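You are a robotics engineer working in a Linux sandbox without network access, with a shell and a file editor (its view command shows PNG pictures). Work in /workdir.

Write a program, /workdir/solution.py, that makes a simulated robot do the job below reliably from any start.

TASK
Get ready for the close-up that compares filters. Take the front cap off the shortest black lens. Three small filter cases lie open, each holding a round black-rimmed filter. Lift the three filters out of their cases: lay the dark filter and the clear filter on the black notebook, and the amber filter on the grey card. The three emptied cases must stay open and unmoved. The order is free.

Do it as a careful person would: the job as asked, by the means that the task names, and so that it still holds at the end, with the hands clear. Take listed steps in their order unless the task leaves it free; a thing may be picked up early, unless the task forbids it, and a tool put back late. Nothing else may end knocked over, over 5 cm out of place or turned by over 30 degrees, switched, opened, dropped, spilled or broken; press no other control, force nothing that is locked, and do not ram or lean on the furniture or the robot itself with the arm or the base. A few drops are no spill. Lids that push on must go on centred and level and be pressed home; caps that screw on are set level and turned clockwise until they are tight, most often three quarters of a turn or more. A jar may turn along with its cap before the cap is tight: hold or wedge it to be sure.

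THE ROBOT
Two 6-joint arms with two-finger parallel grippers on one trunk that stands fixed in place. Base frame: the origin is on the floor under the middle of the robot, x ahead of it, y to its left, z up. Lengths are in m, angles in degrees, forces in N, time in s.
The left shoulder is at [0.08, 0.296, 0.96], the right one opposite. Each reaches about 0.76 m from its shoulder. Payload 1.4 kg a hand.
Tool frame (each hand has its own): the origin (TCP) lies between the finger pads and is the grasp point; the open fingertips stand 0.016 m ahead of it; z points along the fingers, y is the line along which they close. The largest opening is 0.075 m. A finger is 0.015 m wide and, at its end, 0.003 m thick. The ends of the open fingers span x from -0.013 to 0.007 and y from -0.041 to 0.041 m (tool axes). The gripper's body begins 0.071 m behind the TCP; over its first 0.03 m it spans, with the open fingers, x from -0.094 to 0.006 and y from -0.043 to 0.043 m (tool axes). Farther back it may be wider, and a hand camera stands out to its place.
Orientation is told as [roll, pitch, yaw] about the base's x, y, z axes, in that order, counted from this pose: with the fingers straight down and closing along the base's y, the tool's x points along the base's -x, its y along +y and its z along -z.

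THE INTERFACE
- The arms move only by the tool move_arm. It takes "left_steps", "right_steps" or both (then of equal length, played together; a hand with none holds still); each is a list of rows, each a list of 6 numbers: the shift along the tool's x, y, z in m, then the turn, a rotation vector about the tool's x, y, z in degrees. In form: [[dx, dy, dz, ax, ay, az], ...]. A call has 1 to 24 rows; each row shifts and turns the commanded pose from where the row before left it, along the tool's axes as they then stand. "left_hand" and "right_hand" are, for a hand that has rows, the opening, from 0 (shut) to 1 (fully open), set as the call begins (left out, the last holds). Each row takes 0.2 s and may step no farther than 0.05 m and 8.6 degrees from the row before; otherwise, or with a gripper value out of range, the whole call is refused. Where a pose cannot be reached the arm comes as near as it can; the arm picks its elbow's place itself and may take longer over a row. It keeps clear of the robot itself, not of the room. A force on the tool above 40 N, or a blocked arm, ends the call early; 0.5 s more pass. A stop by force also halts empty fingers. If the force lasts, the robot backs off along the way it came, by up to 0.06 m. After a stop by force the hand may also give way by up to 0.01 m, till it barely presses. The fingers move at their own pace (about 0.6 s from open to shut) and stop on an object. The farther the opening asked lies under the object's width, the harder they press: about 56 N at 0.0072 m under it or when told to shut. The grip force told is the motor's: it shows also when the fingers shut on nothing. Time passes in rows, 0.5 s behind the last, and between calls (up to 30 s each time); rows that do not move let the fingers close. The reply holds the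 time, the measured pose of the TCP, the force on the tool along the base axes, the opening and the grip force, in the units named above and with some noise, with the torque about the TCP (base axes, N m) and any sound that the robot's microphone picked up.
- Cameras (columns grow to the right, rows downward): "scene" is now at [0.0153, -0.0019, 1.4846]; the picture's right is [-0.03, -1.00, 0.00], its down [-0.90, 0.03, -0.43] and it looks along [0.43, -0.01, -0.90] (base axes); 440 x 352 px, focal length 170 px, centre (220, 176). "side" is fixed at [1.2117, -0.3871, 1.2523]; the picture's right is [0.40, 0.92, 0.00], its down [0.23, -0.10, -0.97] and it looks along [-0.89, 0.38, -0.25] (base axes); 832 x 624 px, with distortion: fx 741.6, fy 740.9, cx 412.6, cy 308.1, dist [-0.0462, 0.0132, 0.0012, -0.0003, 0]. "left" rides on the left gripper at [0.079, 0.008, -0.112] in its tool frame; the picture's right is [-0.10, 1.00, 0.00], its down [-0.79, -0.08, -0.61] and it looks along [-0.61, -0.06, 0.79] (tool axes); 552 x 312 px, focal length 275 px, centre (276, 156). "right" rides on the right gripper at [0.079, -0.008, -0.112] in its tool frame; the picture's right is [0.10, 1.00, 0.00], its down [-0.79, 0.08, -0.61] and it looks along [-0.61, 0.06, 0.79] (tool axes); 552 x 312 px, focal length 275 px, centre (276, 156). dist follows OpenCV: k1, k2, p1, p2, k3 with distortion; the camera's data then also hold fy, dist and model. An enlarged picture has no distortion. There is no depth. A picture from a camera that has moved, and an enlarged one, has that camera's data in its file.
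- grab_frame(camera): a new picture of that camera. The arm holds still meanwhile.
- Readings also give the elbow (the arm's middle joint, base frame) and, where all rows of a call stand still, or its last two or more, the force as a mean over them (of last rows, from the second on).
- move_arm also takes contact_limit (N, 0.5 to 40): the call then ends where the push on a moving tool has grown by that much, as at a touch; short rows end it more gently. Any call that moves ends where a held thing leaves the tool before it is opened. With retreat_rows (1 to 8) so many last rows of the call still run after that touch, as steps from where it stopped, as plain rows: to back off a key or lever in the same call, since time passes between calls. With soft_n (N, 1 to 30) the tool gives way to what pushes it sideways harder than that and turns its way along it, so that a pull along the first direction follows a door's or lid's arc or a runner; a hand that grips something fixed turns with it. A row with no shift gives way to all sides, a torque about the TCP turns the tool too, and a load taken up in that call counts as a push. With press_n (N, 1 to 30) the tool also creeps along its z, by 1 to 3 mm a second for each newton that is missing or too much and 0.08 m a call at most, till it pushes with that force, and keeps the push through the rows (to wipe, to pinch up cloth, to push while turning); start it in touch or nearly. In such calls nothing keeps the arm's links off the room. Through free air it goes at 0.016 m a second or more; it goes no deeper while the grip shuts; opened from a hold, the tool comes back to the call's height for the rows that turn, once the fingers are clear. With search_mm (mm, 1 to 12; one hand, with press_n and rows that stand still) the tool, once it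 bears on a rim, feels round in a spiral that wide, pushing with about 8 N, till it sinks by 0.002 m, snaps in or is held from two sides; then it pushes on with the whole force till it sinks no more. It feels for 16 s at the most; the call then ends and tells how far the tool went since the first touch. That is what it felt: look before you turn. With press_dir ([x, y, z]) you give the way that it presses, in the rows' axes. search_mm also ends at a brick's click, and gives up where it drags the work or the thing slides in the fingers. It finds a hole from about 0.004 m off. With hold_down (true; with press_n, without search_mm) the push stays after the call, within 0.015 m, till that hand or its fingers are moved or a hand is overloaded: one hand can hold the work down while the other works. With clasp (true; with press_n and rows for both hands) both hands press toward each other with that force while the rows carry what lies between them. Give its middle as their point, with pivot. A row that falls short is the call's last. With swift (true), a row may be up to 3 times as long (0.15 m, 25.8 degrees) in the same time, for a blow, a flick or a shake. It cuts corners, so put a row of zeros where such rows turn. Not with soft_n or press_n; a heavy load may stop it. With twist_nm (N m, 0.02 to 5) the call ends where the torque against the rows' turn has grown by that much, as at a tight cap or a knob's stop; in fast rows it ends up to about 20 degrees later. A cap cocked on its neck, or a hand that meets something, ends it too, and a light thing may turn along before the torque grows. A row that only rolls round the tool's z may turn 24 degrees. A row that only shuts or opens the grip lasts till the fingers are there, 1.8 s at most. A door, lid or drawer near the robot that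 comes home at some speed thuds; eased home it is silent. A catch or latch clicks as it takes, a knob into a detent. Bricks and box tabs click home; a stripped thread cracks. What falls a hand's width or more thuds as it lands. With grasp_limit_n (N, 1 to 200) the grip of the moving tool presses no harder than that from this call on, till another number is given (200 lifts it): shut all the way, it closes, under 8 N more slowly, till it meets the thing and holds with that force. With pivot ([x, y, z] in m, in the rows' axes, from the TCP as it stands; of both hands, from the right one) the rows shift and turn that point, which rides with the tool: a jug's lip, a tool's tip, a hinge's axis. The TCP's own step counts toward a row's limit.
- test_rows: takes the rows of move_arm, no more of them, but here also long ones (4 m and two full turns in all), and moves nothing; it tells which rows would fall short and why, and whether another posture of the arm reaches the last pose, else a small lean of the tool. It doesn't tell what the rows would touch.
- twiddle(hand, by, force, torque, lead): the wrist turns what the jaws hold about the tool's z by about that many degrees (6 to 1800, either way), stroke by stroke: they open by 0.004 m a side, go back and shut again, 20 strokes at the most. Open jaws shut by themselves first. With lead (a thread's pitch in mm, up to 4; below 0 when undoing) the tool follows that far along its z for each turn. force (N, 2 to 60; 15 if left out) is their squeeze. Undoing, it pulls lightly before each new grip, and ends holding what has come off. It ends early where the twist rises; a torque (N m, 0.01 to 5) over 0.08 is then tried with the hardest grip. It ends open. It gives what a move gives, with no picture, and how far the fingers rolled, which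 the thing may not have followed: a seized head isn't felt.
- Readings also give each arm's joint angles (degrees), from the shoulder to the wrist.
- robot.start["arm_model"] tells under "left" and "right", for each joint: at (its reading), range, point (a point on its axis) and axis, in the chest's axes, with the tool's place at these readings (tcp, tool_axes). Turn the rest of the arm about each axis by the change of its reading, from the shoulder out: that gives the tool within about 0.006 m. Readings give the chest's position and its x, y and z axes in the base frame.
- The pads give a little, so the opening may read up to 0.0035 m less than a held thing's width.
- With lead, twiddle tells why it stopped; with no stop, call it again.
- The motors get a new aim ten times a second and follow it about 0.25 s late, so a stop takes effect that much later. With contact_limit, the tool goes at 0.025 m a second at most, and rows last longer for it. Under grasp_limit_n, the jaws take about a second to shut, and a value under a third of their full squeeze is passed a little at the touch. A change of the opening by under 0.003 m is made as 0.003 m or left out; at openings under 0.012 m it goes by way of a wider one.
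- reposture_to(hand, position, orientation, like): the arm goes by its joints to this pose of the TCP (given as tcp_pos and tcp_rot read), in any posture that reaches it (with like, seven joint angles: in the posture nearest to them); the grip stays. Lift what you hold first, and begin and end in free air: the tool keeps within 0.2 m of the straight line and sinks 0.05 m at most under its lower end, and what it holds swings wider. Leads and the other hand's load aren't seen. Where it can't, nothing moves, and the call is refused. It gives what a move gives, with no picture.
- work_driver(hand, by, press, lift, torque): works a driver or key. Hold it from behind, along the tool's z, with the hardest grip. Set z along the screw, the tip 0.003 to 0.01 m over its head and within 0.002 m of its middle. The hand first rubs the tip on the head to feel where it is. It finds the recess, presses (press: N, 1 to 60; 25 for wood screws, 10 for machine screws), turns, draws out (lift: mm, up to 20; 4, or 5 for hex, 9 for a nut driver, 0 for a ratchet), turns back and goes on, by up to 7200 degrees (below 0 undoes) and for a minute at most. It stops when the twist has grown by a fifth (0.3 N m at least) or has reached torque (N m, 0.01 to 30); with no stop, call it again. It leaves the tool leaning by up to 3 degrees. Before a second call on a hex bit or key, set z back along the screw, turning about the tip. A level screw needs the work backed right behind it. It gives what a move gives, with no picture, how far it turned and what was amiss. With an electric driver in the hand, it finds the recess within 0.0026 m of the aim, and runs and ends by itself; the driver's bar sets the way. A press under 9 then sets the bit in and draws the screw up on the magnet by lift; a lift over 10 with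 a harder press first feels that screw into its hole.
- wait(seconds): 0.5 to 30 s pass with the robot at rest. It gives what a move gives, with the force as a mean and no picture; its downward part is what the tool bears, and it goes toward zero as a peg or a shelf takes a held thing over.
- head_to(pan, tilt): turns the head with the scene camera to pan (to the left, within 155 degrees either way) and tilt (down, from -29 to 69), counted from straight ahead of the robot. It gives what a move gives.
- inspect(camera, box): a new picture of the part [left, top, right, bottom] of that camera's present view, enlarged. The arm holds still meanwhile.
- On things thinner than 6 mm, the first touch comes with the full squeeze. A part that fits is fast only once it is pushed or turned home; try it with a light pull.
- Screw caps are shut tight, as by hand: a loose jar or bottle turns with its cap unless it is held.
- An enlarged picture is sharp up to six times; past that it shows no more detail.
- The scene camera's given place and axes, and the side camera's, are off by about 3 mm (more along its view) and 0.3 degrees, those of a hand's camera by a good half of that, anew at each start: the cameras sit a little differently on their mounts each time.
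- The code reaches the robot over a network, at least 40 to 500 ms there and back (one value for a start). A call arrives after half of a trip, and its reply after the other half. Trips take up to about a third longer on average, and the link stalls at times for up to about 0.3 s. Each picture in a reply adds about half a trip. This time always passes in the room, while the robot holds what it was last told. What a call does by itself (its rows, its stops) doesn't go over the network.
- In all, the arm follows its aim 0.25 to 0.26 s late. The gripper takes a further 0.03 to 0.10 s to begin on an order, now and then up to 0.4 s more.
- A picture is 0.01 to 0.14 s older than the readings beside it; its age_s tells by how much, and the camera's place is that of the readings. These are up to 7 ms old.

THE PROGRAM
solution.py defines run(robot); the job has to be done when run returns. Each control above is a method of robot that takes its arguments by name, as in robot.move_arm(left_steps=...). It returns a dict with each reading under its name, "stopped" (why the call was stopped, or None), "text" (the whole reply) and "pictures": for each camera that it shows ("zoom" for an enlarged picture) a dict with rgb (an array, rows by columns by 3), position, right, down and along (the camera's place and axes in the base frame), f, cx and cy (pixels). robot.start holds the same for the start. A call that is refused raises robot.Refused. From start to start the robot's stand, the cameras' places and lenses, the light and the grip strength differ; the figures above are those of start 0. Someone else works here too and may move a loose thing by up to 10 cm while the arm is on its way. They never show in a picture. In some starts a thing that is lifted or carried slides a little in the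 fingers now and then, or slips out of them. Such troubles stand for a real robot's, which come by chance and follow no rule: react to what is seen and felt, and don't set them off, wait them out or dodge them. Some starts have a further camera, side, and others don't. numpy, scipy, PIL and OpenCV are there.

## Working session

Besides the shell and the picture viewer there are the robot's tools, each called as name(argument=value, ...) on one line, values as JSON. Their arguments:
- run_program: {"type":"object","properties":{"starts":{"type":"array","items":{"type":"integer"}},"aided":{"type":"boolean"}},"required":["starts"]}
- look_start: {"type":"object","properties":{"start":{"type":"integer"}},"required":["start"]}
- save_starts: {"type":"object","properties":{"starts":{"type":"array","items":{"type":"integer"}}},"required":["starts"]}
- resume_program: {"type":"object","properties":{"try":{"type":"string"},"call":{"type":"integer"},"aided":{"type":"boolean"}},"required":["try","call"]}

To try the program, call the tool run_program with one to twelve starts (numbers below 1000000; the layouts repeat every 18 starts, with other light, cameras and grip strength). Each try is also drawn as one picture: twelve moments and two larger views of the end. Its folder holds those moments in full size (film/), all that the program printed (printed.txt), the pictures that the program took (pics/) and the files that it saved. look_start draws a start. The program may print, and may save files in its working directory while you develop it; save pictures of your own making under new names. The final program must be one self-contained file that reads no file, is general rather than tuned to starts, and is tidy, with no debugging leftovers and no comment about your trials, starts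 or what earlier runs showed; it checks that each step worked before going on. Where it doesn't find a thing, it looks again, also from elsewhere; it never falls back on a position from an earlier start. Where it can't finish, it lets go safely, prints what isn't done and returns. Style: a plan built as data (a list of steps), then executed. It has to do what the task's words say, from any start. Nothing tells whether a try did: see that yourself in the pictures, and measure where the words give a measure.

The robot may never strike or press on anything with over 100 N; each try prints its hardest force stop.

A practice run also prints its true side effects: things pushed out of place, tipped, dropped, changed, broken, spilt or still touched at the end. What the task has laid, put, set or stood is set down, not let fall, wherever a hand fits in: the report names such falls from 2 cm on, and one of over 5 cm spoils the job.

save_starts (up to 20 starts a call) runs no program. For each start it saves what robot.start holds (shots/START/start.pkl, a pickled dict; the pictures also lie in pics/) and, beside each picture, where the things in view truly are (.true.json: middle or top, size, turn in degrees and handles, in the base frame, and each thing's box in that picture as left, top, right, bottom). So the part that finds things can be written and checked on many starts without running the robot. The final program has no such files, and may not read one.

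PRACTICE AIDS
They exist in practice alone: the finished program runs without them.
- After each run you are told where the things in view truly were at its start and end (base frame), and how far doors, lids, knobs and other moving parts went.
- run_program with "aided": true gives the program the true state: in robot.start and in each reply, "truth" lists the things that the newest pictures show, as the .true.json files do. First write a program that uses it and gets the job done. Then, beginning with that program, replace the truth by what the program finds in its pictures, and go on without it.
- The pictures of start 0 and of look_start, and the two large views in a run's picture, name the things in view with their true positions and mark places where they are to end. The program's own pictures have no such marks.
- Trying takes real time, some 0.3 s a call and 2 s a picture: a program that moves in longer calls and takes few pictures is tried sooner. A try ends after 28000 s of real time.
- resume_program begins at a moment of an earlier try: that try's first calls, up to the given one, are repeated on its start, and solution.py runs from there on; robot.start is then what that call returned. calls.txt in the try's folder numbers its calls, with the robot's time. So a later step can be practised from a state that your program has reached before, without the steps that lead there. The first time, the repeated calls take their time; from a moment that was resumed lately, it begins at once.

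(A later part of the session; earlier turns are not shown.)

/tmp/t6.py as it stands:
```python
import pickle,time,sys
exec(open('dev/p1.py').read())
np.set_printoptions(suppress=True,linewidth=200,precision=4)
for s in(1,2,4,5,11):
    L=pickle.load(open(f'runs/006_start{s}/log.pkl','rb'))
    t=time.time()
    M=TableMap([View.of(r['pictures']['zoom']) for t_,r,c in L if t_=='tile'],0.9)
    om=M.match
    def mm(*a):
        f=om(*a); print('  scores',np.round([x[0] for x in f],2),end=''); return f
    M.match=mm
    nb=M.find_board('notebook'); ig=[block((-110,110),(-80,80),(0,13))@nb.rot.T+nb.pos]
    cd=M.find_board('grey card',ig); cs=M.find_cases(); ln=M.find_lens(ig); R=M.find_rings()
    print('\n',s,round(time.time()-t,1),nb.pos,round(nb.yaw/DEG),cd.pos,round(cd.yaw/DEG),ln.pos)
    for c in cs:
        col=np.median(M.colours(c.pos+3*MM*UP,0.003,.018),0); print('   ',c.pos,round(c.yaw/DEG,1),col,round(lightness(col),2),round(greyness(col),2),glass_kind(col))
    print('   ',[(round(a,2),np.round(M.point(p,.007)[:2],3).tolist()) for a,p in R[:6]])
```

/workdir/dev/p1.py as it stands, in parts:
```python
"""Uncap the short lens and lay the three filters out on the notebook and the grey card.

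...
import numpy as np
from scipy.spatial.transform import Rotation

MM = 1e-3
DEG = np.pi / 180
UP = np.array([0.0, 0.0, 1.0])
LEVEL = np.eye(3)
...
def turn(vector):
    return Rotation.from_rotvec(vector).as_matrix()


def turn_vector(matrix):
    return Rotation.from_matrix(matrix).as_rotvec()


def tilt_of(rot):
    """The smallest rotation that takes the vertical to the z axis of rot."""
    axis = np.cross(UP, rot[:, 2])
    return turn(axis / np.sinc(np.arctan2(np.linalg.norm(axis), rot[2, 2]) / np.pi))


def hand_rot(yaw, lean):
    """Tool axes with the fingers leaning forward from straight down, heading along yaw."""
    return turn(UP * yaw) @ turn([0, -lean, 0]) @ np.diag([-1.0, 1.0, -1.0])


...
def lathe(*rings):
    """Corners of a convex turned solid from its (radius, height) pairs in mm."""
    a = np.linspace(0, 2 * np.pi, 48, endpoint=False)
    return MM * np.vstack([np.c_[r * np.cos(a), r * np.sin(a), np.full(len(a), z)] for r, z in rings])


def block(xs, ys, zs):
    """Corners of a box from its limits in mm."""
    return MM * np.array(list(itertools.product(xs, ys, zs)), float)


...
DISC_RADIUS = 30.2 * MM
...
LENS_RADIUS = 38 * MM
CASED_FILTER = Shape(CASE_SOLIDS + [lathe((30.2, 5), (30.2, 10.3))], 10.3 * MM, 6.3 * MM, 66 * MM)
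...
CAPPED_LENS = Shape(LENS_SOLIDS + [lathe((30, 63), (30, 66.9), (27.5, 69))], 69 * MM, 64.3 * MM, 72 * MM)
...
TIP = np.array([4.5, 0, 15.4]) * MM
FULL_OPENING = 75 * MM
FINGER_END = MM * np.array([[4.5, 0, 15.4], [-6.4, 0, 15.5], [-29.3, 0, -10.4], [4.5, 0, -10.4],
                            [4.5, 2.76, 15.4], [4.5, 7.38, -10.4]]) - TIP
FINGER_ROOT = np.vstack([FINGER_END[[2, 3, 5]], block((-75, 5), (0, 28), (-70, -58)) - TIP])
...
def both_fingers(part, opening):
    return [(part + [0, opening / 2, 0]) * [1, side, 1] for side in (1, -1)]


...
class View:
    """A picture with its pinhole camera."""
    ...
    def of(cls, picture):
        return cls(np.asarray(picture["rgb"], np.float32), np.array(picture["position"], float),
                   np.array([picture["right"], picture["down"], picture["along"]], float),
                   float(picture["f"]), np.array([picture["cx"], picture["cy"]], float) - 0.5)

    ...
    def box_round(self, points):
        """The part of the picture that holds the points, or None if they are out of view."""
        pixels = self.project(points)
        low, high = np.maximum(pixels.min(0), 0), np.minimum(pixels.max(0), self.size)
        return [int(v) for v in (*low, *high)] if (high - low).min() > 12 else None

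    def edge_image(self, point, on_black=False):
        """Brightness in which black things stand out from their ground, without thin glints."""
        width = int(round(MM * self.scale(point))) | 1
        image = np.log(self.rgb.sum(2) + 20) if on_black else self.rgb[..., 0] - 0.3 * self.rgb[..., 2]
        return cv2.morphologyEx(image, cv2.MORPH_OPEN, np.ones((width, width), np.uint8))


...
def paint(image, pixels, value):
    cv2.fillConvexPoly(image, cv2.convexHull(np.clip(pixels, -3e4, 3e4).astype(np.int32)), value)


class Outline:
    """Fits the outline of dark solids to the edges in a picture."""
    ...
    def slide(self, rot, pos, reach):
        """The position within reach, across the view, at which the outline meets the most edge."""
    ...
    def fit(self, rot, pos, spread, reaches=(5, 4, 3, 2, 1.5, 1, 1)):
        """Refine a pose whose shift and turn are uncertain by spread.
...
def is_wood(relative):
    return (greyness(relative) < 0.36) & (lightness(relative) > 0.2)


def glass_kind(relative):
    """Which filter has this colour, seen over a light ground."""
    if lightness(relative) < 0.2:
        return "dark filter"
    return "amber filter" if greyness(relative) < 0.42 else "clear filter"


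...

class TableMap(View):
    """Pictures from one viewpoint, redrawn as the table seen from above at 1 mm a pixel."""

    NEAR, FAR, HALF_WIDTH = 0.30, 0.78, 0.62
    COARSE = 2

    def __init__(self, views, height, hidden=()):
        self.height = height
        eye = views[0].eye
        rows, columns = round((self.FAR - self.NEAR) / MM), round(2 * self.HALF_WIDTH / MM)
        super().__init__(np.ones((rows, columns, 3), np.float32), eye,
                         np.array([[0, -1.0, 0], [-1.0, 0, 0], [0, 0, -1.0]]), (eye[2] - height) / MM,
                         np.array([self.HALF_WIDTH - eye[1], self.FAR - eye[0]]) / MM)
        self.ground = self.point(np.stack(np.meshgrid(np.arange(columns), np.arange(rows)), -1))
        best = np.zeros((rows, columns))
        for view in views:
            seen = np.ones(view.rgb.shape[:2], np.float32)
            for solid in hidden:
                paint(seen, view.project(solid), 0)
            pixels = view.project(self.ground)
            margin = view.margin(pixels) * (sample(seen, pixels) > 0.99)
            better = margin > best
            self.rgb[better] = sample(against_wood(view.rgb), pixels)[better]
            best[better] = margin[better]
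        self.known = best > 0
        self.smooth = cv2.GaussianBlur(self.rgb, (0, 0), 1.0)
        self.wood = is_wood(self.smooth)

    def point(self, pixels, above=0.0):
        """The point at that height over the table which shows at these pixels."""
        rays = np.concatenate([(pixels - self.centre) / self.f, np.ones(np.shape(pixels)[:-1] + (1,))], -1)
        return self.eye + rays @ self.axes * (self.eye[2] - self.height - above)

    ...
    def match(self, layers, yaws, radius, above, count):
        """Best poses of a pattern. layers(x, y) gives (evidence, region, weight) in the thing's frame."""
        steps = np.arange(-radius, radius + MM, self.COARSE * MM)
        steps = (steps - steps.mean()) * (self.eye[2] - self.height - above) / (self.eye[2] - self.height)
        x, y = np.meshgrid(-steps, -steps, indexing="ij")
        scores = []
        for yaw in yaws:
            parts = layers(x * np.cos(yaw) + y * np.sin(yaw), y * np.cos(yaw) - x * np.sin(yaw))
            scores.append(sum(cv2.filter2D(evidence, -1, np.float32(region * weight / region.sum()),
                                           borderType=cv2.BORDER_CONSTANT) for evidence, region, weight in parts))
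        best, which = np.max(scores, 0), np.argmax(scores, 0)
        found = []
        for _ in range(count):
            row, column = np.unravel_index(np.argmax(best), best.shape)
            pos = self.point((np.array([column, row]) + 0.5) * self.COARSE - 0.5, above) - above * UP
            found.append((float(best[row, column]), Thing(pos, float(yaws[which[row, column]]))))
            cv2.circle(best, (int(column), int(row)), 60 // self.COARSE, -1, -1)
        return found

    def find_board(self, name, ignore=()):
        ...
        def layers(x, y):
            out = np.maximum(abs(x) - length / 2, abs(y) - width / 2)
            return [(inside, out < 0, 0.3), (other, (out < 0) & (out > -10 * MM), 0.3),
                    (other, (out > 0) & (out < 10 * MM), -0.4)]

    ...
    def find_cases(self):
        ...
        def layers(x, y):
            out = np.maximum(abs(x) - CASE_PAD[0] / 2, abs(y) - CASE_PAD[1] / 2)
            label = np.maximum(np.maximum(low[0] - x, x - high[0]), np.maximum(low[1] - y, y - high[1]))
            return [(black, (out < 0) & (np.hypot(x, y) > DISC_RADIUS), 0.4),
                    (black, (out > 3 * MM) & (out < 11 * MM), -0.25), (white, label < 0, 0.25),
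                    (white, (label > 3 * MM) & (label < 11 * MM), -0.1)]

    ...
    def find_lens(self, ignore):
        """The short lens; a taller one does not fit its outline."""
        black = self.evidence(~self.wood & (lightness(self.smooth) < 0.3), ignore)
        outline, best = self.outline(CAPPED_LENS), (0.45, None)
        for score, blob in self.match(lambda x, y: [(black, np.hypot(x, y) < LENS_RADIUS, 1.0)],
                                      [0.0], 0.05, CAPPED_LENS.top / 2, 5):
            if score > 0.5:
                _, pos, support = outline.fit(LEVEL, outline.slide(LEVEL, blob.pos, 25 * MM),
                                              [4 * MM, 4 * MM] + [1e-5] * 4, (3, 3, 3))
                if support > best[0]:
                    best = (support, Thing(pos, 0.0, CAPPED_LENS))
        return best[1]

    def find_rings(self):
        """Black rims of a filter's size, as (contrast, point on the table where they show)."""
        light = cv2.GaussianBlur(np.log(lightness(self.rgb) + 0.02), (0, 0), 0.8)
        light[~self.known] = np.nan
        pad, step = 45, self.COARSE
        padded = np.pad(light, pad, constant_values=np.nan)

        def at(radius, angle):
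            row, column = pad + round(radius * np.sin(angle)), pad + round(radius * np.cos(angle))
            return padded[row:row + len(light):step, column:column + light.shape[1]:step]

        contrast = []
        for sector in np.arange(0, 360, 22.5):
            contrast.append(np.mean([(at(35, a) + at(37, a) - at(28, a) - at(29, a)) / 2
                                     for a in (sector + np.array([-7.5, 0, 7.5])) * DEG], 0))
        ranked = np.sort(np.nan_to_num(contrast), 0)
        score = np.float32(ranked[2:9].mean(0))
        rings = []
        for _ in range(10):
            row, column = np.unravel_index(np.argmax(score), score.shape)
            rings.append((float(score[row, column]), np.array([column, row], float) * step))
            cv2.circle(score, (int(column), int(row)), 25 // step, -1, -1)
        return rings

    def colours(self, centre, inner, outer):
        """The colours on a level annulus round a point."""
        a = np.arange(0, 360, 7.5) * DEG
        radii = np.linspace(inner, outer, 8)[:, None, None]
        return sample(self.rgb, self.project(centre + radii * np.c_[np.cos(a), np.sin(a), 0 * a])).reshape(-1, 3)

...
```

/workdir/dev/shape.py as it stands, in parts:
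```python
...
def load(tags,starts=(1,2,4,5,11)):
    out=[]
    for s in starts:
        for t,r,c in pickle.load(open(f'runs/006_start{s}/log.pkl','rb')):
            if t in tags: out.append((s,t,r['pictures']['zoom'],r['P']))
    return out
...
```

View /workdir/start0/pics/000_side.png

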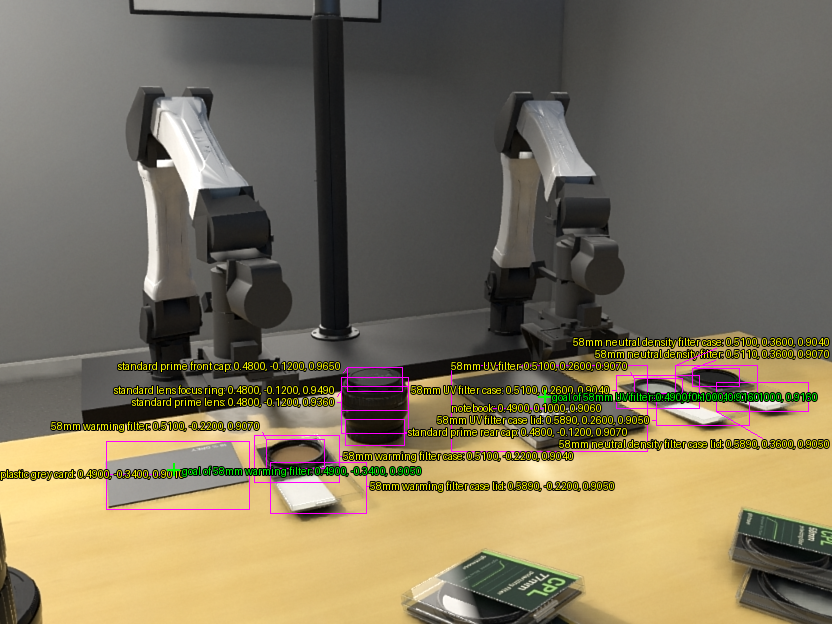

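```bash
cd /workdir && python3 - <<'E'
import re
s=open('dev/p1.py').read()
s=s.replace("from scipy.spatial.transform import Rotation\n","")
s=s.replace("    return Rotation.from_rotvec(vector).as_matrix()","    return cv2.Rodrigues(np.array(vector, float))[0]")
s=s.replace("    return Rotation.from_matrix(matrix).as_rotvec()","    return cv2.Rodrigues(matrix)[0].ravel()")
open('dev/p1.py','w').write(s)
E
cat > /tmp/t7.py <<'E'
import pickle,time,sys
exec(open('dev/p1.py').read())
np.set_printoptions(suppress=True,linewidth=200,precision=4)
ims=[]
for s in(1,4):
    L=pickle.load(open(f'runs/006_start{s}/log.pkl','rb'))
    t=time.time()
    M=TableMap([View.of(r['pictures']['zoom']) for t_,r,c in L if t_=='tile'],0.9); print(time.time()-t)
    ims.append(np.clip(M.rgb*[200,165,95],0,255).astype(np.uint8))
    for f in (lambda:M.find_board('notebook'),M.find_cases,lambda:M.find_lens([]),M.find_rings):
        t=time.time(); f(); print(time.time()-t)
cv2.imwrite('/tmp/m.png',np.vstack(ims)[...,::-1])
r=pickle.load(open('shots/0/start.pkl','rb')); print(r['arm_model']['left']); print([k for k in r])
print(turn_vector(turn([1e-7,0,0])),turn_vector(turn([1e-5,0,0])),turn_vector(turn([1e-4,0,0])))
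E
python3 /tmp/t7.py
```

```text
0.36827588081359863
1.1266324520111084
2.896007537841797
0.27923011779785156
0.06046891212463379
0.26696348190307617
1.1141362190246582
3.7071533203125
0.3208620548248291
0.06150317192077637
{'at': [10.99, 7.57, 0.0, 118.61, 53.39, 90.43, 11.08], 'range': [[-148.0, 173.0], [-88.0, 118.0], [0.0, 0.0], [2.0, 175.0], [-88.0, 88.0], [2.0, 178.0], [-118.0, 118.0]], 'point': [[0.06, 0.3, -0.0409], [0.0796, 0.2962, 0.0], [0.0796, 0.2962, 0.0], [0.1138, 0.2895, 0.2617], [0.3427, 0.2451, 0.1655], [0.382, 0.2375, 0.0918], [0.3435, 0.2452, 0.0562]], 'axis': [[0.0, 0.0, -1.0], [0.1906, 0.9817, 0.0], [0.0, 0.0, 0.0], [0.1906, 0.9817, 0.0], [0.1906, 0.9817, 0.0], [0.9817, -0.1906, 0.0076], [-0.0088, -0.0059, 0.9999]], 'slides': [False, False, False, False, False, False, False], 'tcp': [0.3007, 0.2459, -0.0752], 'tool_axes': [[-1.0, -0.0016, -0.0088], [-0.0016, 1.0, 0.0059], [0.0088, 0.0059, -0.9999]]}
['stopped', 'text', 'time_s', 'left_tcp_pos', 'left_tcp_rot', 'left_ft_force', 'left_ft_torque', 'left_gripper_width', 'left_finger_force', 'left_joint angles', 'left_elbow', 'right_tcp_pos', 'right_tcp_rot', 'right_ft_force', 'right_ft_torque', 'right_gripper_width', 'right_finger_force', 'right_joint angles', 'right_elbow', 'chest position', 'chest axes', 'head pan, tilt', 'pictures', 'arm_model']
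[0. 0. 0.] [0. 0. 0.] [0.0001 0.     0.    ]
```

View /tmp/m.png

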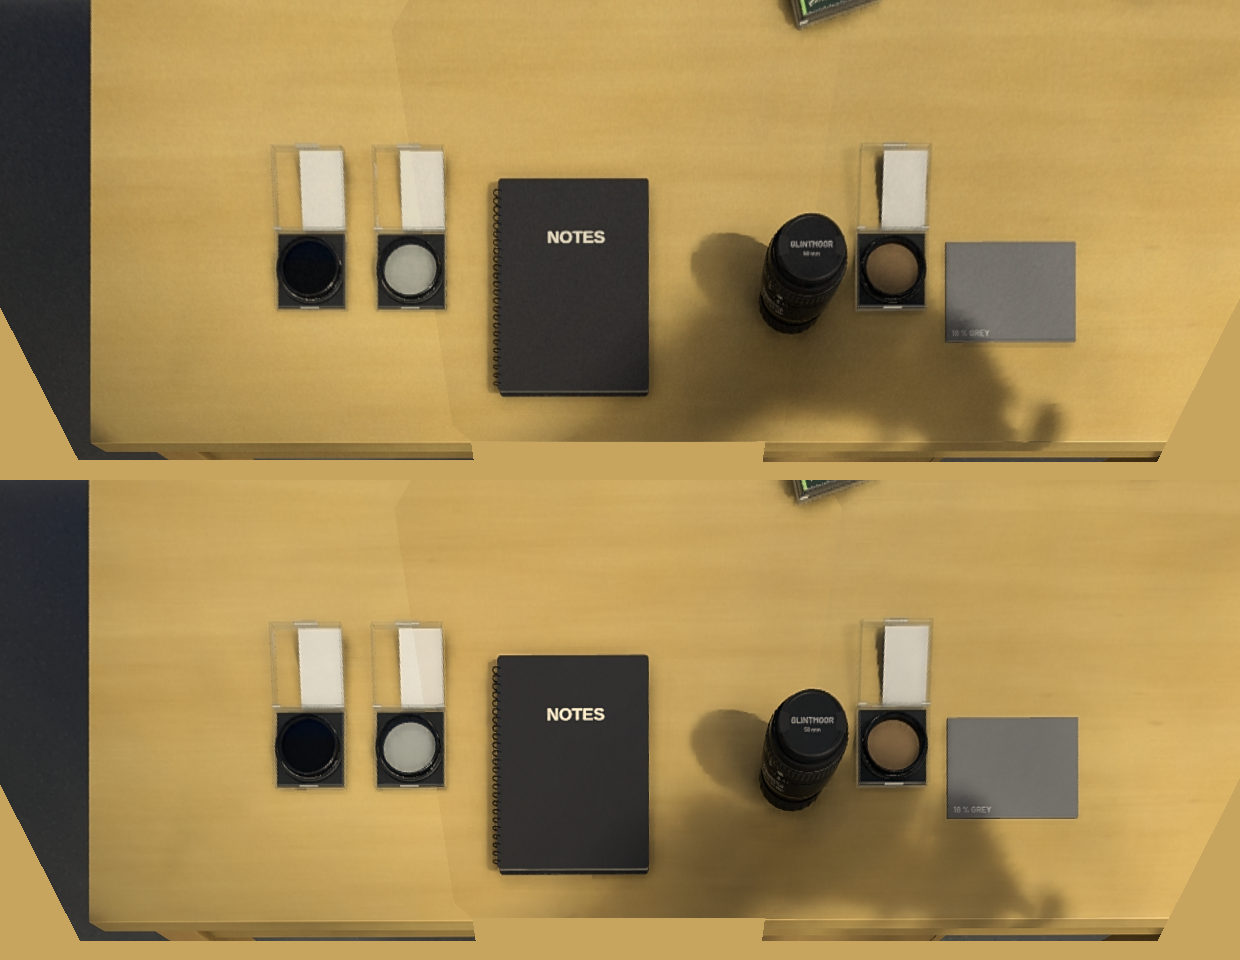

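```bash
cd /workdir && python3 - <<'E'
s=open('dev/p1.py').read()
s=s.replace("NEAR, FAR, HALF_WIDTH = 0.30, 0.78, 0.62\n    COARSE = 2","NEAR, FAR, HALF_WIDTH = 0.30, 0.78, 0.63\n    COARSE = 3")
s=s.replace("""        self.known = best > 0
        self.smooth = cv2.GaussianBlur(self.rgb, (0, 0), 1.0)
        self.wood = is_wood(self.smooth)
""","""        self.smooth = cv2.GaussianBlur(self.rgb, (0, 0), 1.0)
        self.wood = is_wood(self.smooth)
        top = cv2.morphologyEx(np.uint8(self.wood & (best > 0)), cv2.MORPH_OPEN, np.ones((9, 9), np.uint8))
        if top.any():
            paint(top, cv2.findNonZero(top), 1)
        self.known = (best > 0) & (top > 0)
""")
s=s.replace('''layers(x, y) gives (evidence, region, weight) in the thing's frame."""''','''layers(x, y) pairs evidence with weights in the thing's frame."""''')
s=s.replace("""            scores.append(sum(cv2.filter2D(evidence, -1, np.float32(region * weight / region.sum()),
                                           borderType=cv2.BORDER_CONSTANT) for evidence, region, weight in parts))""",
"""            scores.append(sum(cv2.filter2D(evidence, -1, np.float32(weights), borderType=cv2.BORDER_CONSTANT)
                              for evidence, weights in parts))""")
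s=s.replace("""            return [(inside, out < 0, 0.3), (other, (out < 0) & (out > -10 * MM), 0.3),
                    (other, (out > 0) & (out < 10 * MM), -0.4)]""",
"""            return [(inside, 0.3 * band(out, -1, 0)),
                    (other, 0.3 * band(out, -10 * MM, 0) - 0.4 * band(out, 0, 10 * MM))]""")
s=s.replace("""            return [(black, (out < 0) & (np.hypot(x, y) > DISC_RADIUS), 0.4),
                    (black, (out > 3 * MM) & (out < 11 * MM), -0.25), (white, label < 0, 0.25),
                    (white, (label > 3 * MM) & (label < 11 * MM), -0.1)]""",
"""            pad = np.maximum(out, DISC_RADIUS - np.hypot(x, y))
            return [(black, 0.4 * band(pad, -1, 0) - 0.25 * band(out, 3 * MM, 11 * MM)),
                    (white, 0.25 * band(label, -1, 0) - 0.1 * band(label, 3 * MM, 11 * MM))]""")
s=s.replace("""[(black, np.hypot(x, y) < LENS_RADIUS, 1.0)]""","""[(black, band(np.hypot(x, y), -1, LENS_RADIUS))]""")
s=s.replace("pad, step = 45, self.COARSE","pad, step = 45, 2")
s=s.replace("""class TableMap(View):""","""def band(distance, low, high):
    \"\"\"Weights that average over the region where the distance lies between low and high.\"\"\"
    region = (distance > low) & (distance < high)
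    return region / region.sum()


class TableMap(View):""")
open('dev/p1.py','w').write(s)
E
python3 /tmp/t6.py
```

```text
  scores [0.83]  scores [0.94]  scores [0.78 0.74 0.73]  scores [0.81 0.63 0.07 0.   0.  ]
 1 2.0 [0.489  0.0465 0.9   ] 2 [ 0.4872 -0.3903  0.9   ] -90 [ 0.4774 -0.1697  0.9   ]
    [ 0.5063 -0.2696  0.9   ] -0.0 [0.4803 0.4568 0.5243] 0.47 0.08 amber filter
    [0.5066 0.2082 0.9   ] 0.3 [0.8285 0.984  1.5064] 0.91 0.58 clear filter
    [0.5061 0.3079 0.9   ] -0.1 [0.0575 0.0771 0.1515] 0.07 0.73 dark filter
    [(0.82, [0.51, 0.304]), (0.63, [0.506, -0.269]), (0.56, [0.471, -0.166]), (0.5, [0.506, 0.208]), (0.21, [0.493, -0.176]), (0.17, [0.568, 0.0])]
  scores [0.83]  scores [0.91]  scores [0.76 0.7  0.7 ]  scores [0.68 0.63 0.34 0.12 0.09]
 2 2.0 [0.5394 0.0999 0.9   ] 2 [ 0.5381 -0.3364  0.9   ] -90 [ 0.529  -0.1165  0.9   ]
    [ 0.5596 -0.2154  0.9   ] 0.0 [0.6251 0.5911 0.6775] 0.61 0.08 amber filter
    [0.5593 0.2618 0.9   ] 0.5 [0.8199 0.9711 1.5249] 0.9 0.6 clear filter
    [0.5603 0.3632 0.9   ] 0.0 [0.0528 0.0989 0.2901] 0.08 1.35 dark filter
    [(0.79, [0.564, 0.358]), (0.63, [0.558, -0.215]), (0.51, [0.56, 0.261]), (0.48, [0.522, -0.115]), (0.26, [0.589, -0.13]), (0.22, [0.554, -0.132])]
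  scores [0.83]  scores [0.89]  scores [0.8  0.76 0.76]  scores [0.82 0.67 0.02 0.   0.  ]
 4 1.9 [0.4919 0.0465 0.9   ] 2 [ 0.4902 -0.3903  0.9   ] -90 [ 0.4812 -0.1705  0.9   ]
    [ 0.5102 -0.2705  0.9   ] -0.0 [0.5822 0.5537 0.6351] 0.57 0.08 amber filter
    [0.5091 0.3093 0.9   ] 0.3 [0.0498 0.0741 0.1537] 0.06 0.83 dark filter
    [0.5091 0.2094 0.9   ] 0.3 [0.819  0.9796 1.5326] 0.9 0.61 clear filter
    [(0.85, [0.512, 0.306]), (0.66, [0.51, -0.269]), (0.51, [0.508, 0.21]), (0.5, [0.475, -0.166]), (0.19, [0.536, -0.19]), (0.17, [0.496, -0.176])]
  scores [0.78]  scores [0.94]  scores [0.84 0.8  0.8 ]  scores [0.78 0.72 0.08 0.   0.  ]
 5 2.0 [0.5483 0.0969 0.9   ] 2 [ 0.5441 -0.3454  0.9   ] -90 [ 0.5367 -0.1237  0.9   ]
    [ 0.5649 -0.224   0.9   ] -0.2 [0.6218 0.5887 0.689 ] 0.61 0.1 amber filter
    [0.5661 0.2617 0.9   ] 0.1 [0.8158 0.968  1.5134] 0.89 0.6 clear filter
    [0.5666 0.3633 0.9   ] 0.1 [0.0471 0.0944 0.2843] 0.07 1.41 dark filter
    [(0.81, [0.57, 0.36]), (0.63, [0.564, -0.223]), (0.56, [0.566, 0.261]), (0.52, [0.528, -0.121]), (0.22, [0.595, -0.142]), (0.17, [0.552, -0.127])]
  scores [0.83]  scores [0.94]  scores [0.75 0.71 0.7 ]  scores [0.74 0.63 0.01 0.01 0.  ]
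 11 2.0 [0.5394 0.1029 0.9   ] 2 [ 0.5411 -0.3334  0.9   ] -90 [ 0.5298 -0.1153  0.9   ]
    [ 0.5594 -0.2148  0.9   ] -0.6 [0.6188 0.5865 0.6751] 0.6 0.08 amber filter
    [0.5618 0.2637 0.9   ] 0.1 [0.823  0.9742 1.5283] 0.9 0.6 clear filter
    [0.5566 0.3634 0.9   ] 0.6 [0.0427 0.0878 0.2702] 0.07 1.42 dark filter
    [(0.83, [0.562, 0.36]), (0.63, [0.56, -0.213]), (0.49, [0.522, -0.115]), (0.44, [0.556, 0.263]), (0.22, [0.591, -0.13]), (0.21, [0.546, -0.119])]
```

```bash
cd /workdir && python3 - <<'E'
import cv2,numpy as np
d='runs/006_start1/pics/'
a=[cv2.imread(d+n+'.png') for n in('015_left','016_zoom','018_left','019_zoom','042_right','043_zoom','045_right','046_zoom')]
cv2.imwrite('/tmp/m.png',np.vstack([np.hstack(a[i:i+2]) for i in range(0,8,2)]))
E
cat runs/006_start1/pics/016_zoom.json runs/006_start1/pics/015_left.json; sed -n 120,140p dev/vis.py; ls /tmp/t*.py
```

```text
{"position": [0.3471, 0.2162, 1.0368], "right": [0.0807, 0.9959, 0.0415], "down": [0.3973, -0.0704, 0.915], "along": [0.9141, -0.0573, -0.4014], "f": 516.9, "cx": 279.8, "cy": 287.6, "age_s": 0.036}{"position": [0.3472, 0.2162, 1.0369], "right": [0.0807, 0.9959, 0.0415], "down": [0.3973, -0.0704, 0.915], "along": [0.9141, -0.0573, -0.4014], "f": 275.0, "cx": 276.0, "cy": 156.0, "age_s": 0.029}        step = np.zeros(6)
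        for _ in range(5):
            miss = (offset - jacobian @ step) / noise
            w = weight / (1 + miss ** 2) / (2 * noise) ** 2
            step = np.linalg.solve(jacobian.T @ (jacobian * w[:, None]) + np.diag(spread ** -2.0),
                                   jacobian.T @ (w * offset) - moved / spread ** 2)
        moved += step
        support = np.mean((np.abs(miss) < 2) & (weight > 0.2))
    fit_outline.last=(points,normals,offset/scale,weight,pixels+offset[:,None]*normals)
    return turn(moved[3:]) @ rot, pos + moved[:3], support
/tmp/t1.py
/tmp/t2.py
/tmp/t3.py
/tmp/t4.py
/tmp/t5.py
/tmp/t6.py
/tmp/t7.py
/tmp/tab.py
```

View /tmp/m.png

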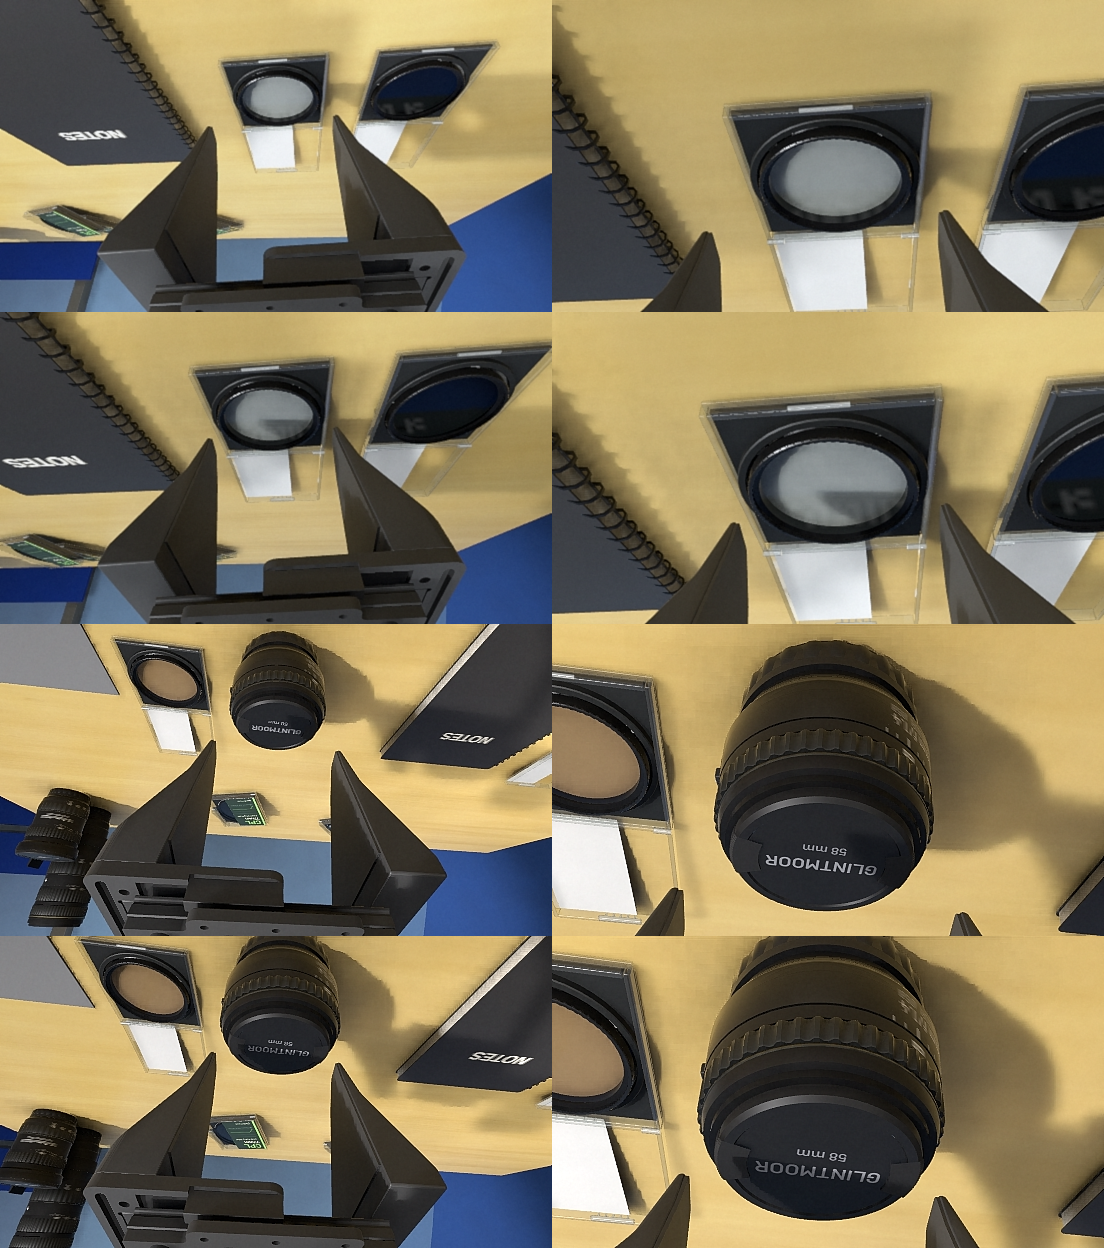

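```bash
cd /workdir && cat > dev/p2.py <<'E'


# ---------------------------------------------------------------------------- the robot

class Trouble(Exception):
    """Something did not go as it should."""


class Rig:
    """The robot's controls, and its latest readings."""

    def __init__(self, robot):
        self.robot, self.readings = robot, robot.start

    def call(self, control, **arguments):
        try:
            reply = getattr(self.robot, control)(**arguments)
        except self.robot.Refused as refusal:
            raise Trouble(f"{control} was refused: {refusal}") from refusal
        if "left_tcp_pos" in reply:
            self.readings = reply
        LOG.append((control, arguments, reply, TAG[0]))  #DBG
        return reply

    def picture(self, camera):
        return View.of(self.call("grab_frame", camera=camera)["pictures"][camera])

    def zoom(self, camera, box):
        return View.of(self.call("inspect", camera=camera, box=box)["pictures"]["zoom"])


class Chain:
    """The joints of one arm, to tell beforehand which poses it reaches."""

    def __init__(self, model, chest):
        moving = np.linalg.norm(model["axis"], axis=1) > 0.5
        self.angles, self.limits = (np.array(model[key])[moving] * DEG for key in ("at", "range"))
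        self.points = np.array(model["point"])[moving] + chest
        self.axes = np.array([axis / np.linalg.norm(axis) for axis in np.array(model["axis"])[moving]])
        self.rot = turn(turn_vector(np.array(model["tool_axes"]).T))
        self.tip = np.array(model["tcp"]) + chest + self.rot @ TIP

    def forward(self, changes):
        rot, shift, axes, points = LEVEL, np.zeros(3), [], []
        for axis, point, change in zip(self.axes, self.points, changes):
            axes.append(rot @ axis)
            points.append(rot @ point + shift)
            rot = rot @ turn(axis * change)
            shift = points[-1] - rot @ point
        tip = rot @ self.tip + shift
        return rot @ self.rot, tip, np.c_[np.cross(axes, tip - points), axes].T

    def slack(self, rot, tip):
        """How far the joints stay from their limits at that pose; negative if it is out of reach."""
        changes = np.zeros(len(self.angles))
        for _ in range(25):
            now_rot, now_tip, jacobian = self.forward(changes)
            error = np.r_[tip - now_tip, turn_vector(rot @ now_rot.T)]
            if np.linalg.norm(error) < 0.5 * MM:
                angles = self.angles + changes
                return float(np.minimum(angles - self.limits[:, 0], self.limits[:, 1] - angles).min())
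            step = np.linalg.solve(jacobian.T @ jacobian + 1e-5 * np.eye(len(changes)), jacobian.T @ error)
            changes += step * min(1.0, 0.4 / abs(step).max())
        return -1.0


class Arm:
    """One arm. A pose is the tool's axes and the place of TIP, as the motors read them."""

    def __init__(self, rig, side):
        self.rig, self.side = rig, side
        self.chain = Chain(rig.robot.start["arm_model"][side], rig.robot.start["chest position"])
        self.aim = rot, tip = self.pose()
        view = View.of(rig.robot.start["pictures"][side])
        self.camera = View(view.rgb, (view.eye - tip) @ rot, view.axes @ rot, view.f, view.centre)
        self.mount_errors = []

    def read(self, name):
        return self.rig.readings[f"{self.side}_{name}"]

    def pose(self):
        roll, pitch, yaw = np.array(self.read("tcp_rot")) * DEG
        rot = turn(UP * yaw) @ turn([0, pitch, 0]) @ turn([roll, 0, 0]) @ hand_rot(0, 0)
        return rot, self.read("tcp_pos") + rot @ TIP

    def play(self, rows, **options):
        for first in range(0, len(rows), 24):
            reply = self.rig.call("move_arm", **{f"{self.side}_steps": rows[first:first + 24]}, **options)
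            if reply["stopped"] or "out of reach" in reply["text"]:
                self.aim = self.pose()
                raise Trouble(f"the {self.side} arm stopped: {reply['stopped'] or 'out of reach'}")

    def move(self, *poses, pace=30 * MM, rest=0, **options):
        """Aim along straight legs, each eased in and out, at no more than pace a row."""
        rows = []
        for end_rot, end_tip in poses:
            start_rot, start_tip = rot, tip = self.aim
            swing = turn_vector(end_rot @ start_rot.T)
            count = 1 + int(np.pi / 2 * max(np.linalg.norm(end_tip - start_tip) / pace, np.linalg.norm(swing) / (8 * DEG)))
            for share in (1 - np.cos(np.arange(1, count + 1) * np.pi / count)) / 2:
                next_rot, next_tip = turn(swing * share) @ start_rot, start_tip + share * (end_tip - start_tip)
                shift = next_tip - next_rot @ TIP - (tip - rot @ TIP)
                rows.append(np.r_[shift @ rot, turn_vector(rot.T @ next_rot) / DEG].tolist())
                rot, tip = next_rot, next_tip
            self.aim = end_rot, end_tip
        self.play(rows + [[0.0] * 6] * rest, **options)

    def shift(self, by, **options):
        self.move((self.aim[0], self.aim[1] + by), **options)

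    def correct(self, rot, tip, **options):
        """Move the aim by as much as the reading is off this pose, which takes out sag and friction."""
        now_rot, now_tip = self.pose()
        self.move((rot @ now_rot.T @ self.aim[0], self.aim[1] + tip - now_tip), **options)

    def grip(self, opening, force=200.0):
        """Set the fingers and return the width between them."""
        self.play([[0.0] * 6], **{f"{self.side}_hand": opening / FULL_OPENING}, grasp_limit_n=force)
        return self.read("gripper_width")

    def fingers(self, part=FINGER_END):
        rot, tip = self.pose()
        return [solid @ rot.T + tip for solid in both_fingers(part, self.read("gripper_width"))]

    def look_at(self, points):
        """An enlarged picture of the points and the fingertips, which also show where the camera sits."""
        rot, tip = self.pose()
        width = self.read("gripper_width")
        ends = np.vstack(both_fingers(block((-8, 4), (0, 12), (-18, 6)), width))
        box = self.camera.box_round(np.vstack([(points - tip) @ rot, ends]))
        view = self.rig.zoom(self.side, box)
        fingers = Outline(view, view.edge_image(tip), both_fingers(FINGER_END, width),
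                          usable=lambda rim: rim[:, 2] > -16 * MM)
        _, pos, support = fingers.fit(rot, fingers.slide(rot, tip, 5 * MM), [3 * MM] * 3 + [1e-5] * 3,
                                      (3, 2, 1.5, 1, 1))
        if support > 0.6:
            self.mount_errors.append((pos - tip) @ rot)
        dbg("   fingers", (pos - tip) @ rot / MM, round(support, 2), "creep", ((view.eye - tip) @ rot - self.camera.eye) / MM)  #DBG
        if self.mount_errors:
            view.eye = view.eye - rot @ np.median(self.mount_errors, 0)
        return view
E
cat > dev/dbg.py <<'E'


import pickle  #DBG
LOG, TAG = [], [""]  #DBG
np.set_printoptions(suppress=True, precision=1, linewidth=200, floatmode="fixed")  #DBG
LINES = []  #DBG
def dbg(*a):  #DBG
    LINES.append(f"[{len(LOG)}] " + " ".join(str(x) for x in a))  #DBG
def dump():  #DBG
    pickle.dump(LOG, open("log.pkl", "wb"))  #DBG
    open("dbg.txt", "w").write("\n".join(LINES) + "\n")  #DBG
E
cat > dev/x1.py <<'E'

def survey(rig):
    whole = rig.picture("scene")
    views=[rig.zoom("scene", whole.box_round(np.array([[a, y + b, 0.9] for a in (0.34, 0.74) for b in (-0.18, 0.18)]))) for y in (-0.38, 0, 0.38)]
    return TableMap(views, 0.9)

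def park(arm):
    s = 1 if arm.side == "left" else -1
    rot, tip = arm.aim
    arm.move((rot, np.r_[tip[:2], 1.0]), (hand_rot(s*45*DEG, 20*DEG), np.array([0.26, s*0.52, 1.015])))

def sight(arm, shape, rot, pos, reach, tilt_spread):
    corners = np.vstack(shape.solids); pad = max(reach, 6*MM)
    view = arm.look_at(np.vstack([corners @ rot.T + pos + d*pad for d in block((-1,1),(-1,1),(0,))/MM]))
    usable = (lambda rim: (rim[:,0] > -36*MM) | (abs(rim[:,1]) > 12*MM)) if shape is CASED_FILTER else None
    o = Outline(view, view.edge_image(pos), shape.solids, arm.fingers() + arm.fingers(FINGER_ROOT), usable)
    return o.fit(rot, o.slide(rot, pos, reach), [.01]*3 + [tilt_spread]*2 + [0.1 if shape is CASED_FILTER else 1e-5])

def state(arm, tag, stance=None):
    r, t = arm.pose()
    extra = ""
    if stance is not None:
        R, T, F = stance
        extra = f"err {(t-T)@F/MM} {turn_vector(r@R.T)@F/DEG}"
    dbg(tag, "t", arm.read("gripper_width"), arm.read("finger_force"), extra, "tip", t/MM, "lag", (t-arm.aim[1])/MM, "F", arm.rig.readings.get(arm.side+"_mean force", arm.read("ft_force")))

def take(arm, thing, heading, lean, tilt0=LEVEL):
    shape = thing.shape
    rot, pos = tilt0 @ thing.rot, thing.pos
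    def stance(h, back=1.5*MM):
        F = tilt_of(rot) @ turn(UP*heading)
        return F @ hand_rot(0, lean), pos + F @ np.array([-back, 0, h]), F
    R, T, _ = stance(shape.top + 45*MM, 35*MM)
    arm.move((R, np.r_[T[:2], max(1.0, T[2])]), (R, T), **{arm.side+"_hand": shape.opening/FULL_OPENING})
    ts = 0.06 if shape is CASED_FILTER else 0.03
    rot, pos, sup = sight(arm, shape, rot, pos, 25*MM, ts)
    dbg("sight", (pos-thing.pos)/MM, turn_vector(rot)/DEG, round(sup,2))
    for h in [18, 7, 7, 7, 7, 7, 7, 7, 7]:
        R, T, F = stance(shape.top + h*MM)
        r, t = arm.pose()
        e = (t-T)@F; a = turn_vector(r@R.T)@F
        if h == 7 and abs(e[0]) < 1.5*MM and abs(e[1]) < .8*MM and abs(e[2]) < 3*MM and abs(a[0]) < .6*DEG: break
        arm.correct(R, T); state(arm, " hover", (R,T,F))
        rot, pos, sup = sight(arm, shape, rot, pos, 5*MM, ts/2)
        dbg("sight", (pos-thing.pos)/MM, turn_vector(rot)/DEG, round(sup,2))
        state(arm, "  seen", stance(shape.top + h*MM))
    R, T, F = stance(shape.grip_height)
    for i in range(14):
        r, t = arm.pose(); e = (t-T)@F
        if e[2] < (0.4*MM if shape is CAPPED_LENS else -1.5*MM): break
        step = np.clip(e[2]*0.7, 1.0*MM, 3*MM) if shape is CAPPED_LENS else np.clip(e[2]*0.7, 1.5*MM, 3*MM)
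        arm.correct(R, T + F[:,2]*(e[2]-step), rest=2); state(arm, " down", (R,T,F))
        if shape is not CAPPED_LENS and e[2] < 3*MM:
            still = still + 1 if e[2] - ((arm.pose()[1]-T)@F)[2] < 0.3*MM else 0
            if still >= 2: break
        else: still = 0
    r2, p2, sup = sight(arm, shape, rot, pos, 3*MM, ts/4)
    dbg("sight", (p2-thing.pos)/MM, turn_vector(r2)/DEG, round(sup,2), "moved", (p2-pos)/MM)
    arm.grip(0, 20); state(arm, "shut", (R,T,F))
    arm.play([[0.0]*6]*3); state(arm, "shut", (R,T,F))
    arm.look_at(np.vstack(shape.solids) @ rot.T + pos)
    for i in range(7):
        arm.shift(F[:,2]*4*MM, rest=2); state(arm, " up", (R,T,F))
    arm.look_at(np.vstack(shape.solids) @ rot.T + pos)
    return tilt_of(rot), pos - thing.pos

def put(arm, goal, heading, lean, tilt, offset, hold):
    R = tilt @ hand_rot(heading, lean); T = goal + offset + UP*hold; F = tilt
    r, t = arm.pose()
    arm.correct(R, np.r_[T[:2], max(t[2], T[2]+12*MM)], pace=12*MM); state(arm, "over", (R,T,F))
    arm.rig.picture(arm.side)
    if arm.pose()[1][2] > T[2] + 20*MM:
        arm.correct(R, T + UP*12*MM, pace=12*MM); state(arm, "low", (R,T,F))
    still = 0
    for i in range(16):
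        z = arm.pose()[1][2]
        arm.shift(-UP*2.5*MM, rest=2); state(arm, " set", (R,T,F))
        still = still + 1 if z - arm.pose()[1][2] < 0.6*MM and z < T[2] + 8*MM else 0
        if still >= 2: break
    arm.shift(UP*4*MM); state(arm, "ease", (R,T,F))
    arm.grip(70*MM); state(arm, "open", (R,T,F))
    arm.shift(UP*30*MM, pace=12*MM); state(arm, "clear", (R,T,F))
    arm.look_at(lathe((50,0),(50,8)) + goal + offset)

def run(robot):
    try:
        rig = Rig(robot); arms = {s: Arm(rig, s) for s in ("left", "right")}
        for a in arms.values(): park(a)
        rig.call("head_to", pan=0, tilt=52)
        M = survey(rig)
        nb = M.find_board('notebook'); ig=[block((-110,110),(-80,80),(0,13))@nb.rot.T+nb.pos]
        cd = M.find_board('grey card', ig); ln = M.find_lens(ig)
        cs = {glass_kind(np.median(M.colours(c.pos+3*MM*UP,0.003,.018),0)): c for c in M.find_cases()}
        tilt = {"left": LEVEL, "right": LEVEL}
        for side, thing, head, goal, hold in (("right", cs["amber filter"], 25, cd.pos+2*MM*UP, 3.5), ("right", ln, 0, ln.pos+[-0.07,0.06,0], 3),
                ("left", cs["clear filter"], -10, nb.pos+[0.042,0,0.013], 3.5), ("left", cs["dark filter"], 0, nb.pos+[-0.042,0,0.013], 3.5)):
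            arm = arms[side]; lean = (28 if nb.pos[0] < 0.52 else 35)*DEG
            try:
                tilt[side], off = take(arm, thing, head*DEG, lean, tilt[side])
                put(arm, goal, head*DEG*0.5, lean, tilt[side], off, hold*MM)
            except Trouble as e:
                dbg("TROUBLE", e); print(e); arm.grip(0.07)
            park(arm); survey(rig)
    finally:
        dump()
E
cat dev/p1.py dev/dbg.py dev/p2.py dev/x1.py > solution.py; python3 -c "import ast;ast.parse(open('solution.py').read())"
```

```text
(no output)
```

run_program(starts=[0])

```text
start 0: the program ran to its end; ended at 262 s after 219 calls; force stops 0; side effects: none; picture: runs/007_start0/film.png
truly, at the start (base frame, m): standard prime lens middle [0.48, -0.12, 0.936], turned -90.0 degrees; 58mm neutral density filter middle [0.511, 0.36, 0.907], turned 115.0 degrees; notebook middle [0.49, 0.1, 0.906], turned -90.0 degrees; 58mm UV filter middle [0.51, 0.26, 0.907], turned 55.0 degrees; 58mm warming filter middle [0.51, -0.22, 0.907], turned 115.0 degrees; plastic grey card middle [0.49, -0.34, 0.901], turned -90.0 degrees; 58mm UV filter case middle [0.51, 0.26, 0.904], turned 90.0 degrees; 58mm warming filter case middle [0.51, -0.22, 0.904], turned 90.0 degrees; standard prime rear cap middle [0.48, -0.12, 0.907], turned -90.0 degrees; standard lens focus ring middle [0.48, -0.12, 0.949], turned to 0.0 degrees (shut 0.0, open 110.0); standard prime front cap middle [0.48, -0.12, 0.965], turned -90.0 degrees; 58mm neutral density filter case middle [0.51, 0.36, 0.904], turned 90.0 degrees; 58mm UV filter case lid middle [0.589, 0.26, 0.905], turned to 175.0 degrees (shut 0.0, open 175.0); 58mm warming filter case lid middle [0.589, -0.22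, 0.905], turned to 175.0 degrees (shut 0.0, open 175.0); 58mm neutral density filter case lid middle [0.589, 0.36, 0.905], turned to 175.0 degrees (shut 0.0, open 175.0)
truly, at the end (base frame, m): standard prime lens middle [0.444, -0.057, 0.936], turned -103.0 degrees; 58mm neutral density filter middle [0.459, 0.106, 0.916], turned 115.0 degrees; notebook middle [0.49, 0.1, 0.906], turned -90.0 degrees; 58mm UV filter middle [0.539, 0.118, 0.916], turned 67.0 degrees; 58mm warming filter middle [0.494, -0.339, 0.905], turned 102.0 degrees; plastic grey card middle [0.491, -0.34, 0.901], turned -90.0 degrees; 58mm neutral density filter case middle [0.511, 0.361, 0.904], turned 90.0 degrees; 58mm UV filter case middle [0.509, 0.261, 0.904], turned 89.0 degrees; 58mm neutral density filter case lid middle [0.59, 0.361, 0.905], turned to 175.0 degrees (shut 0.0, open 175.0); 58mm warming filter case middle [0.507, -0.219, 0.904], turned 89.0 degrees; 58mm UV filter case lid middle [0.588, 0.26, 0.905], turned to 175.0 degrees (shut 0.0, open 175.0)
truly, parts that move: standard lens focus ring turns from 0 (shut) to 110 (open) degrees: 0 at the start, 0 to 0 on the way, 0 at the end; 58mm UV filter case lid turns from 0 (shut) to 175 (open) degrees: 175 at the start, 175 to 175 on the way, 175 at the end; 58mm warming filter case lid turns from 0 (shut) to 175 (open) degrees: 175 at the start, 175 to 175 on the way, 175 at the end; 58mm neutral density filter case lid turns from 0 (shut) to 175 (open) degrees: 175 at the start, 175 to 175 on the way, 175 at the end; 77mm polarizing filter case lid turns from 0 (shut) to 175 (open) degrees: -0 at the start, -0 to -0 on the way, -0 at the end; 77mm polarizer ring turns from 0 (shut) to 360 (open) degrees: -0 at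 the start, -0 to -0 on the way, -0 at the end; standard prime focus switch slides from 0 (shut) to 4 (open) mm: 0 at the start, 0 to 0 on the way, -0 at the end; 58mm polarizing filter case lid turns from 0 (shut) to 175 (open) degrees: -0 at the start, -0 to -0 on the way, -0 at the end
the left arm stopped: stopped in row 21 (left hand): the held thing left the tool; the commanded pose is now the measured one
```

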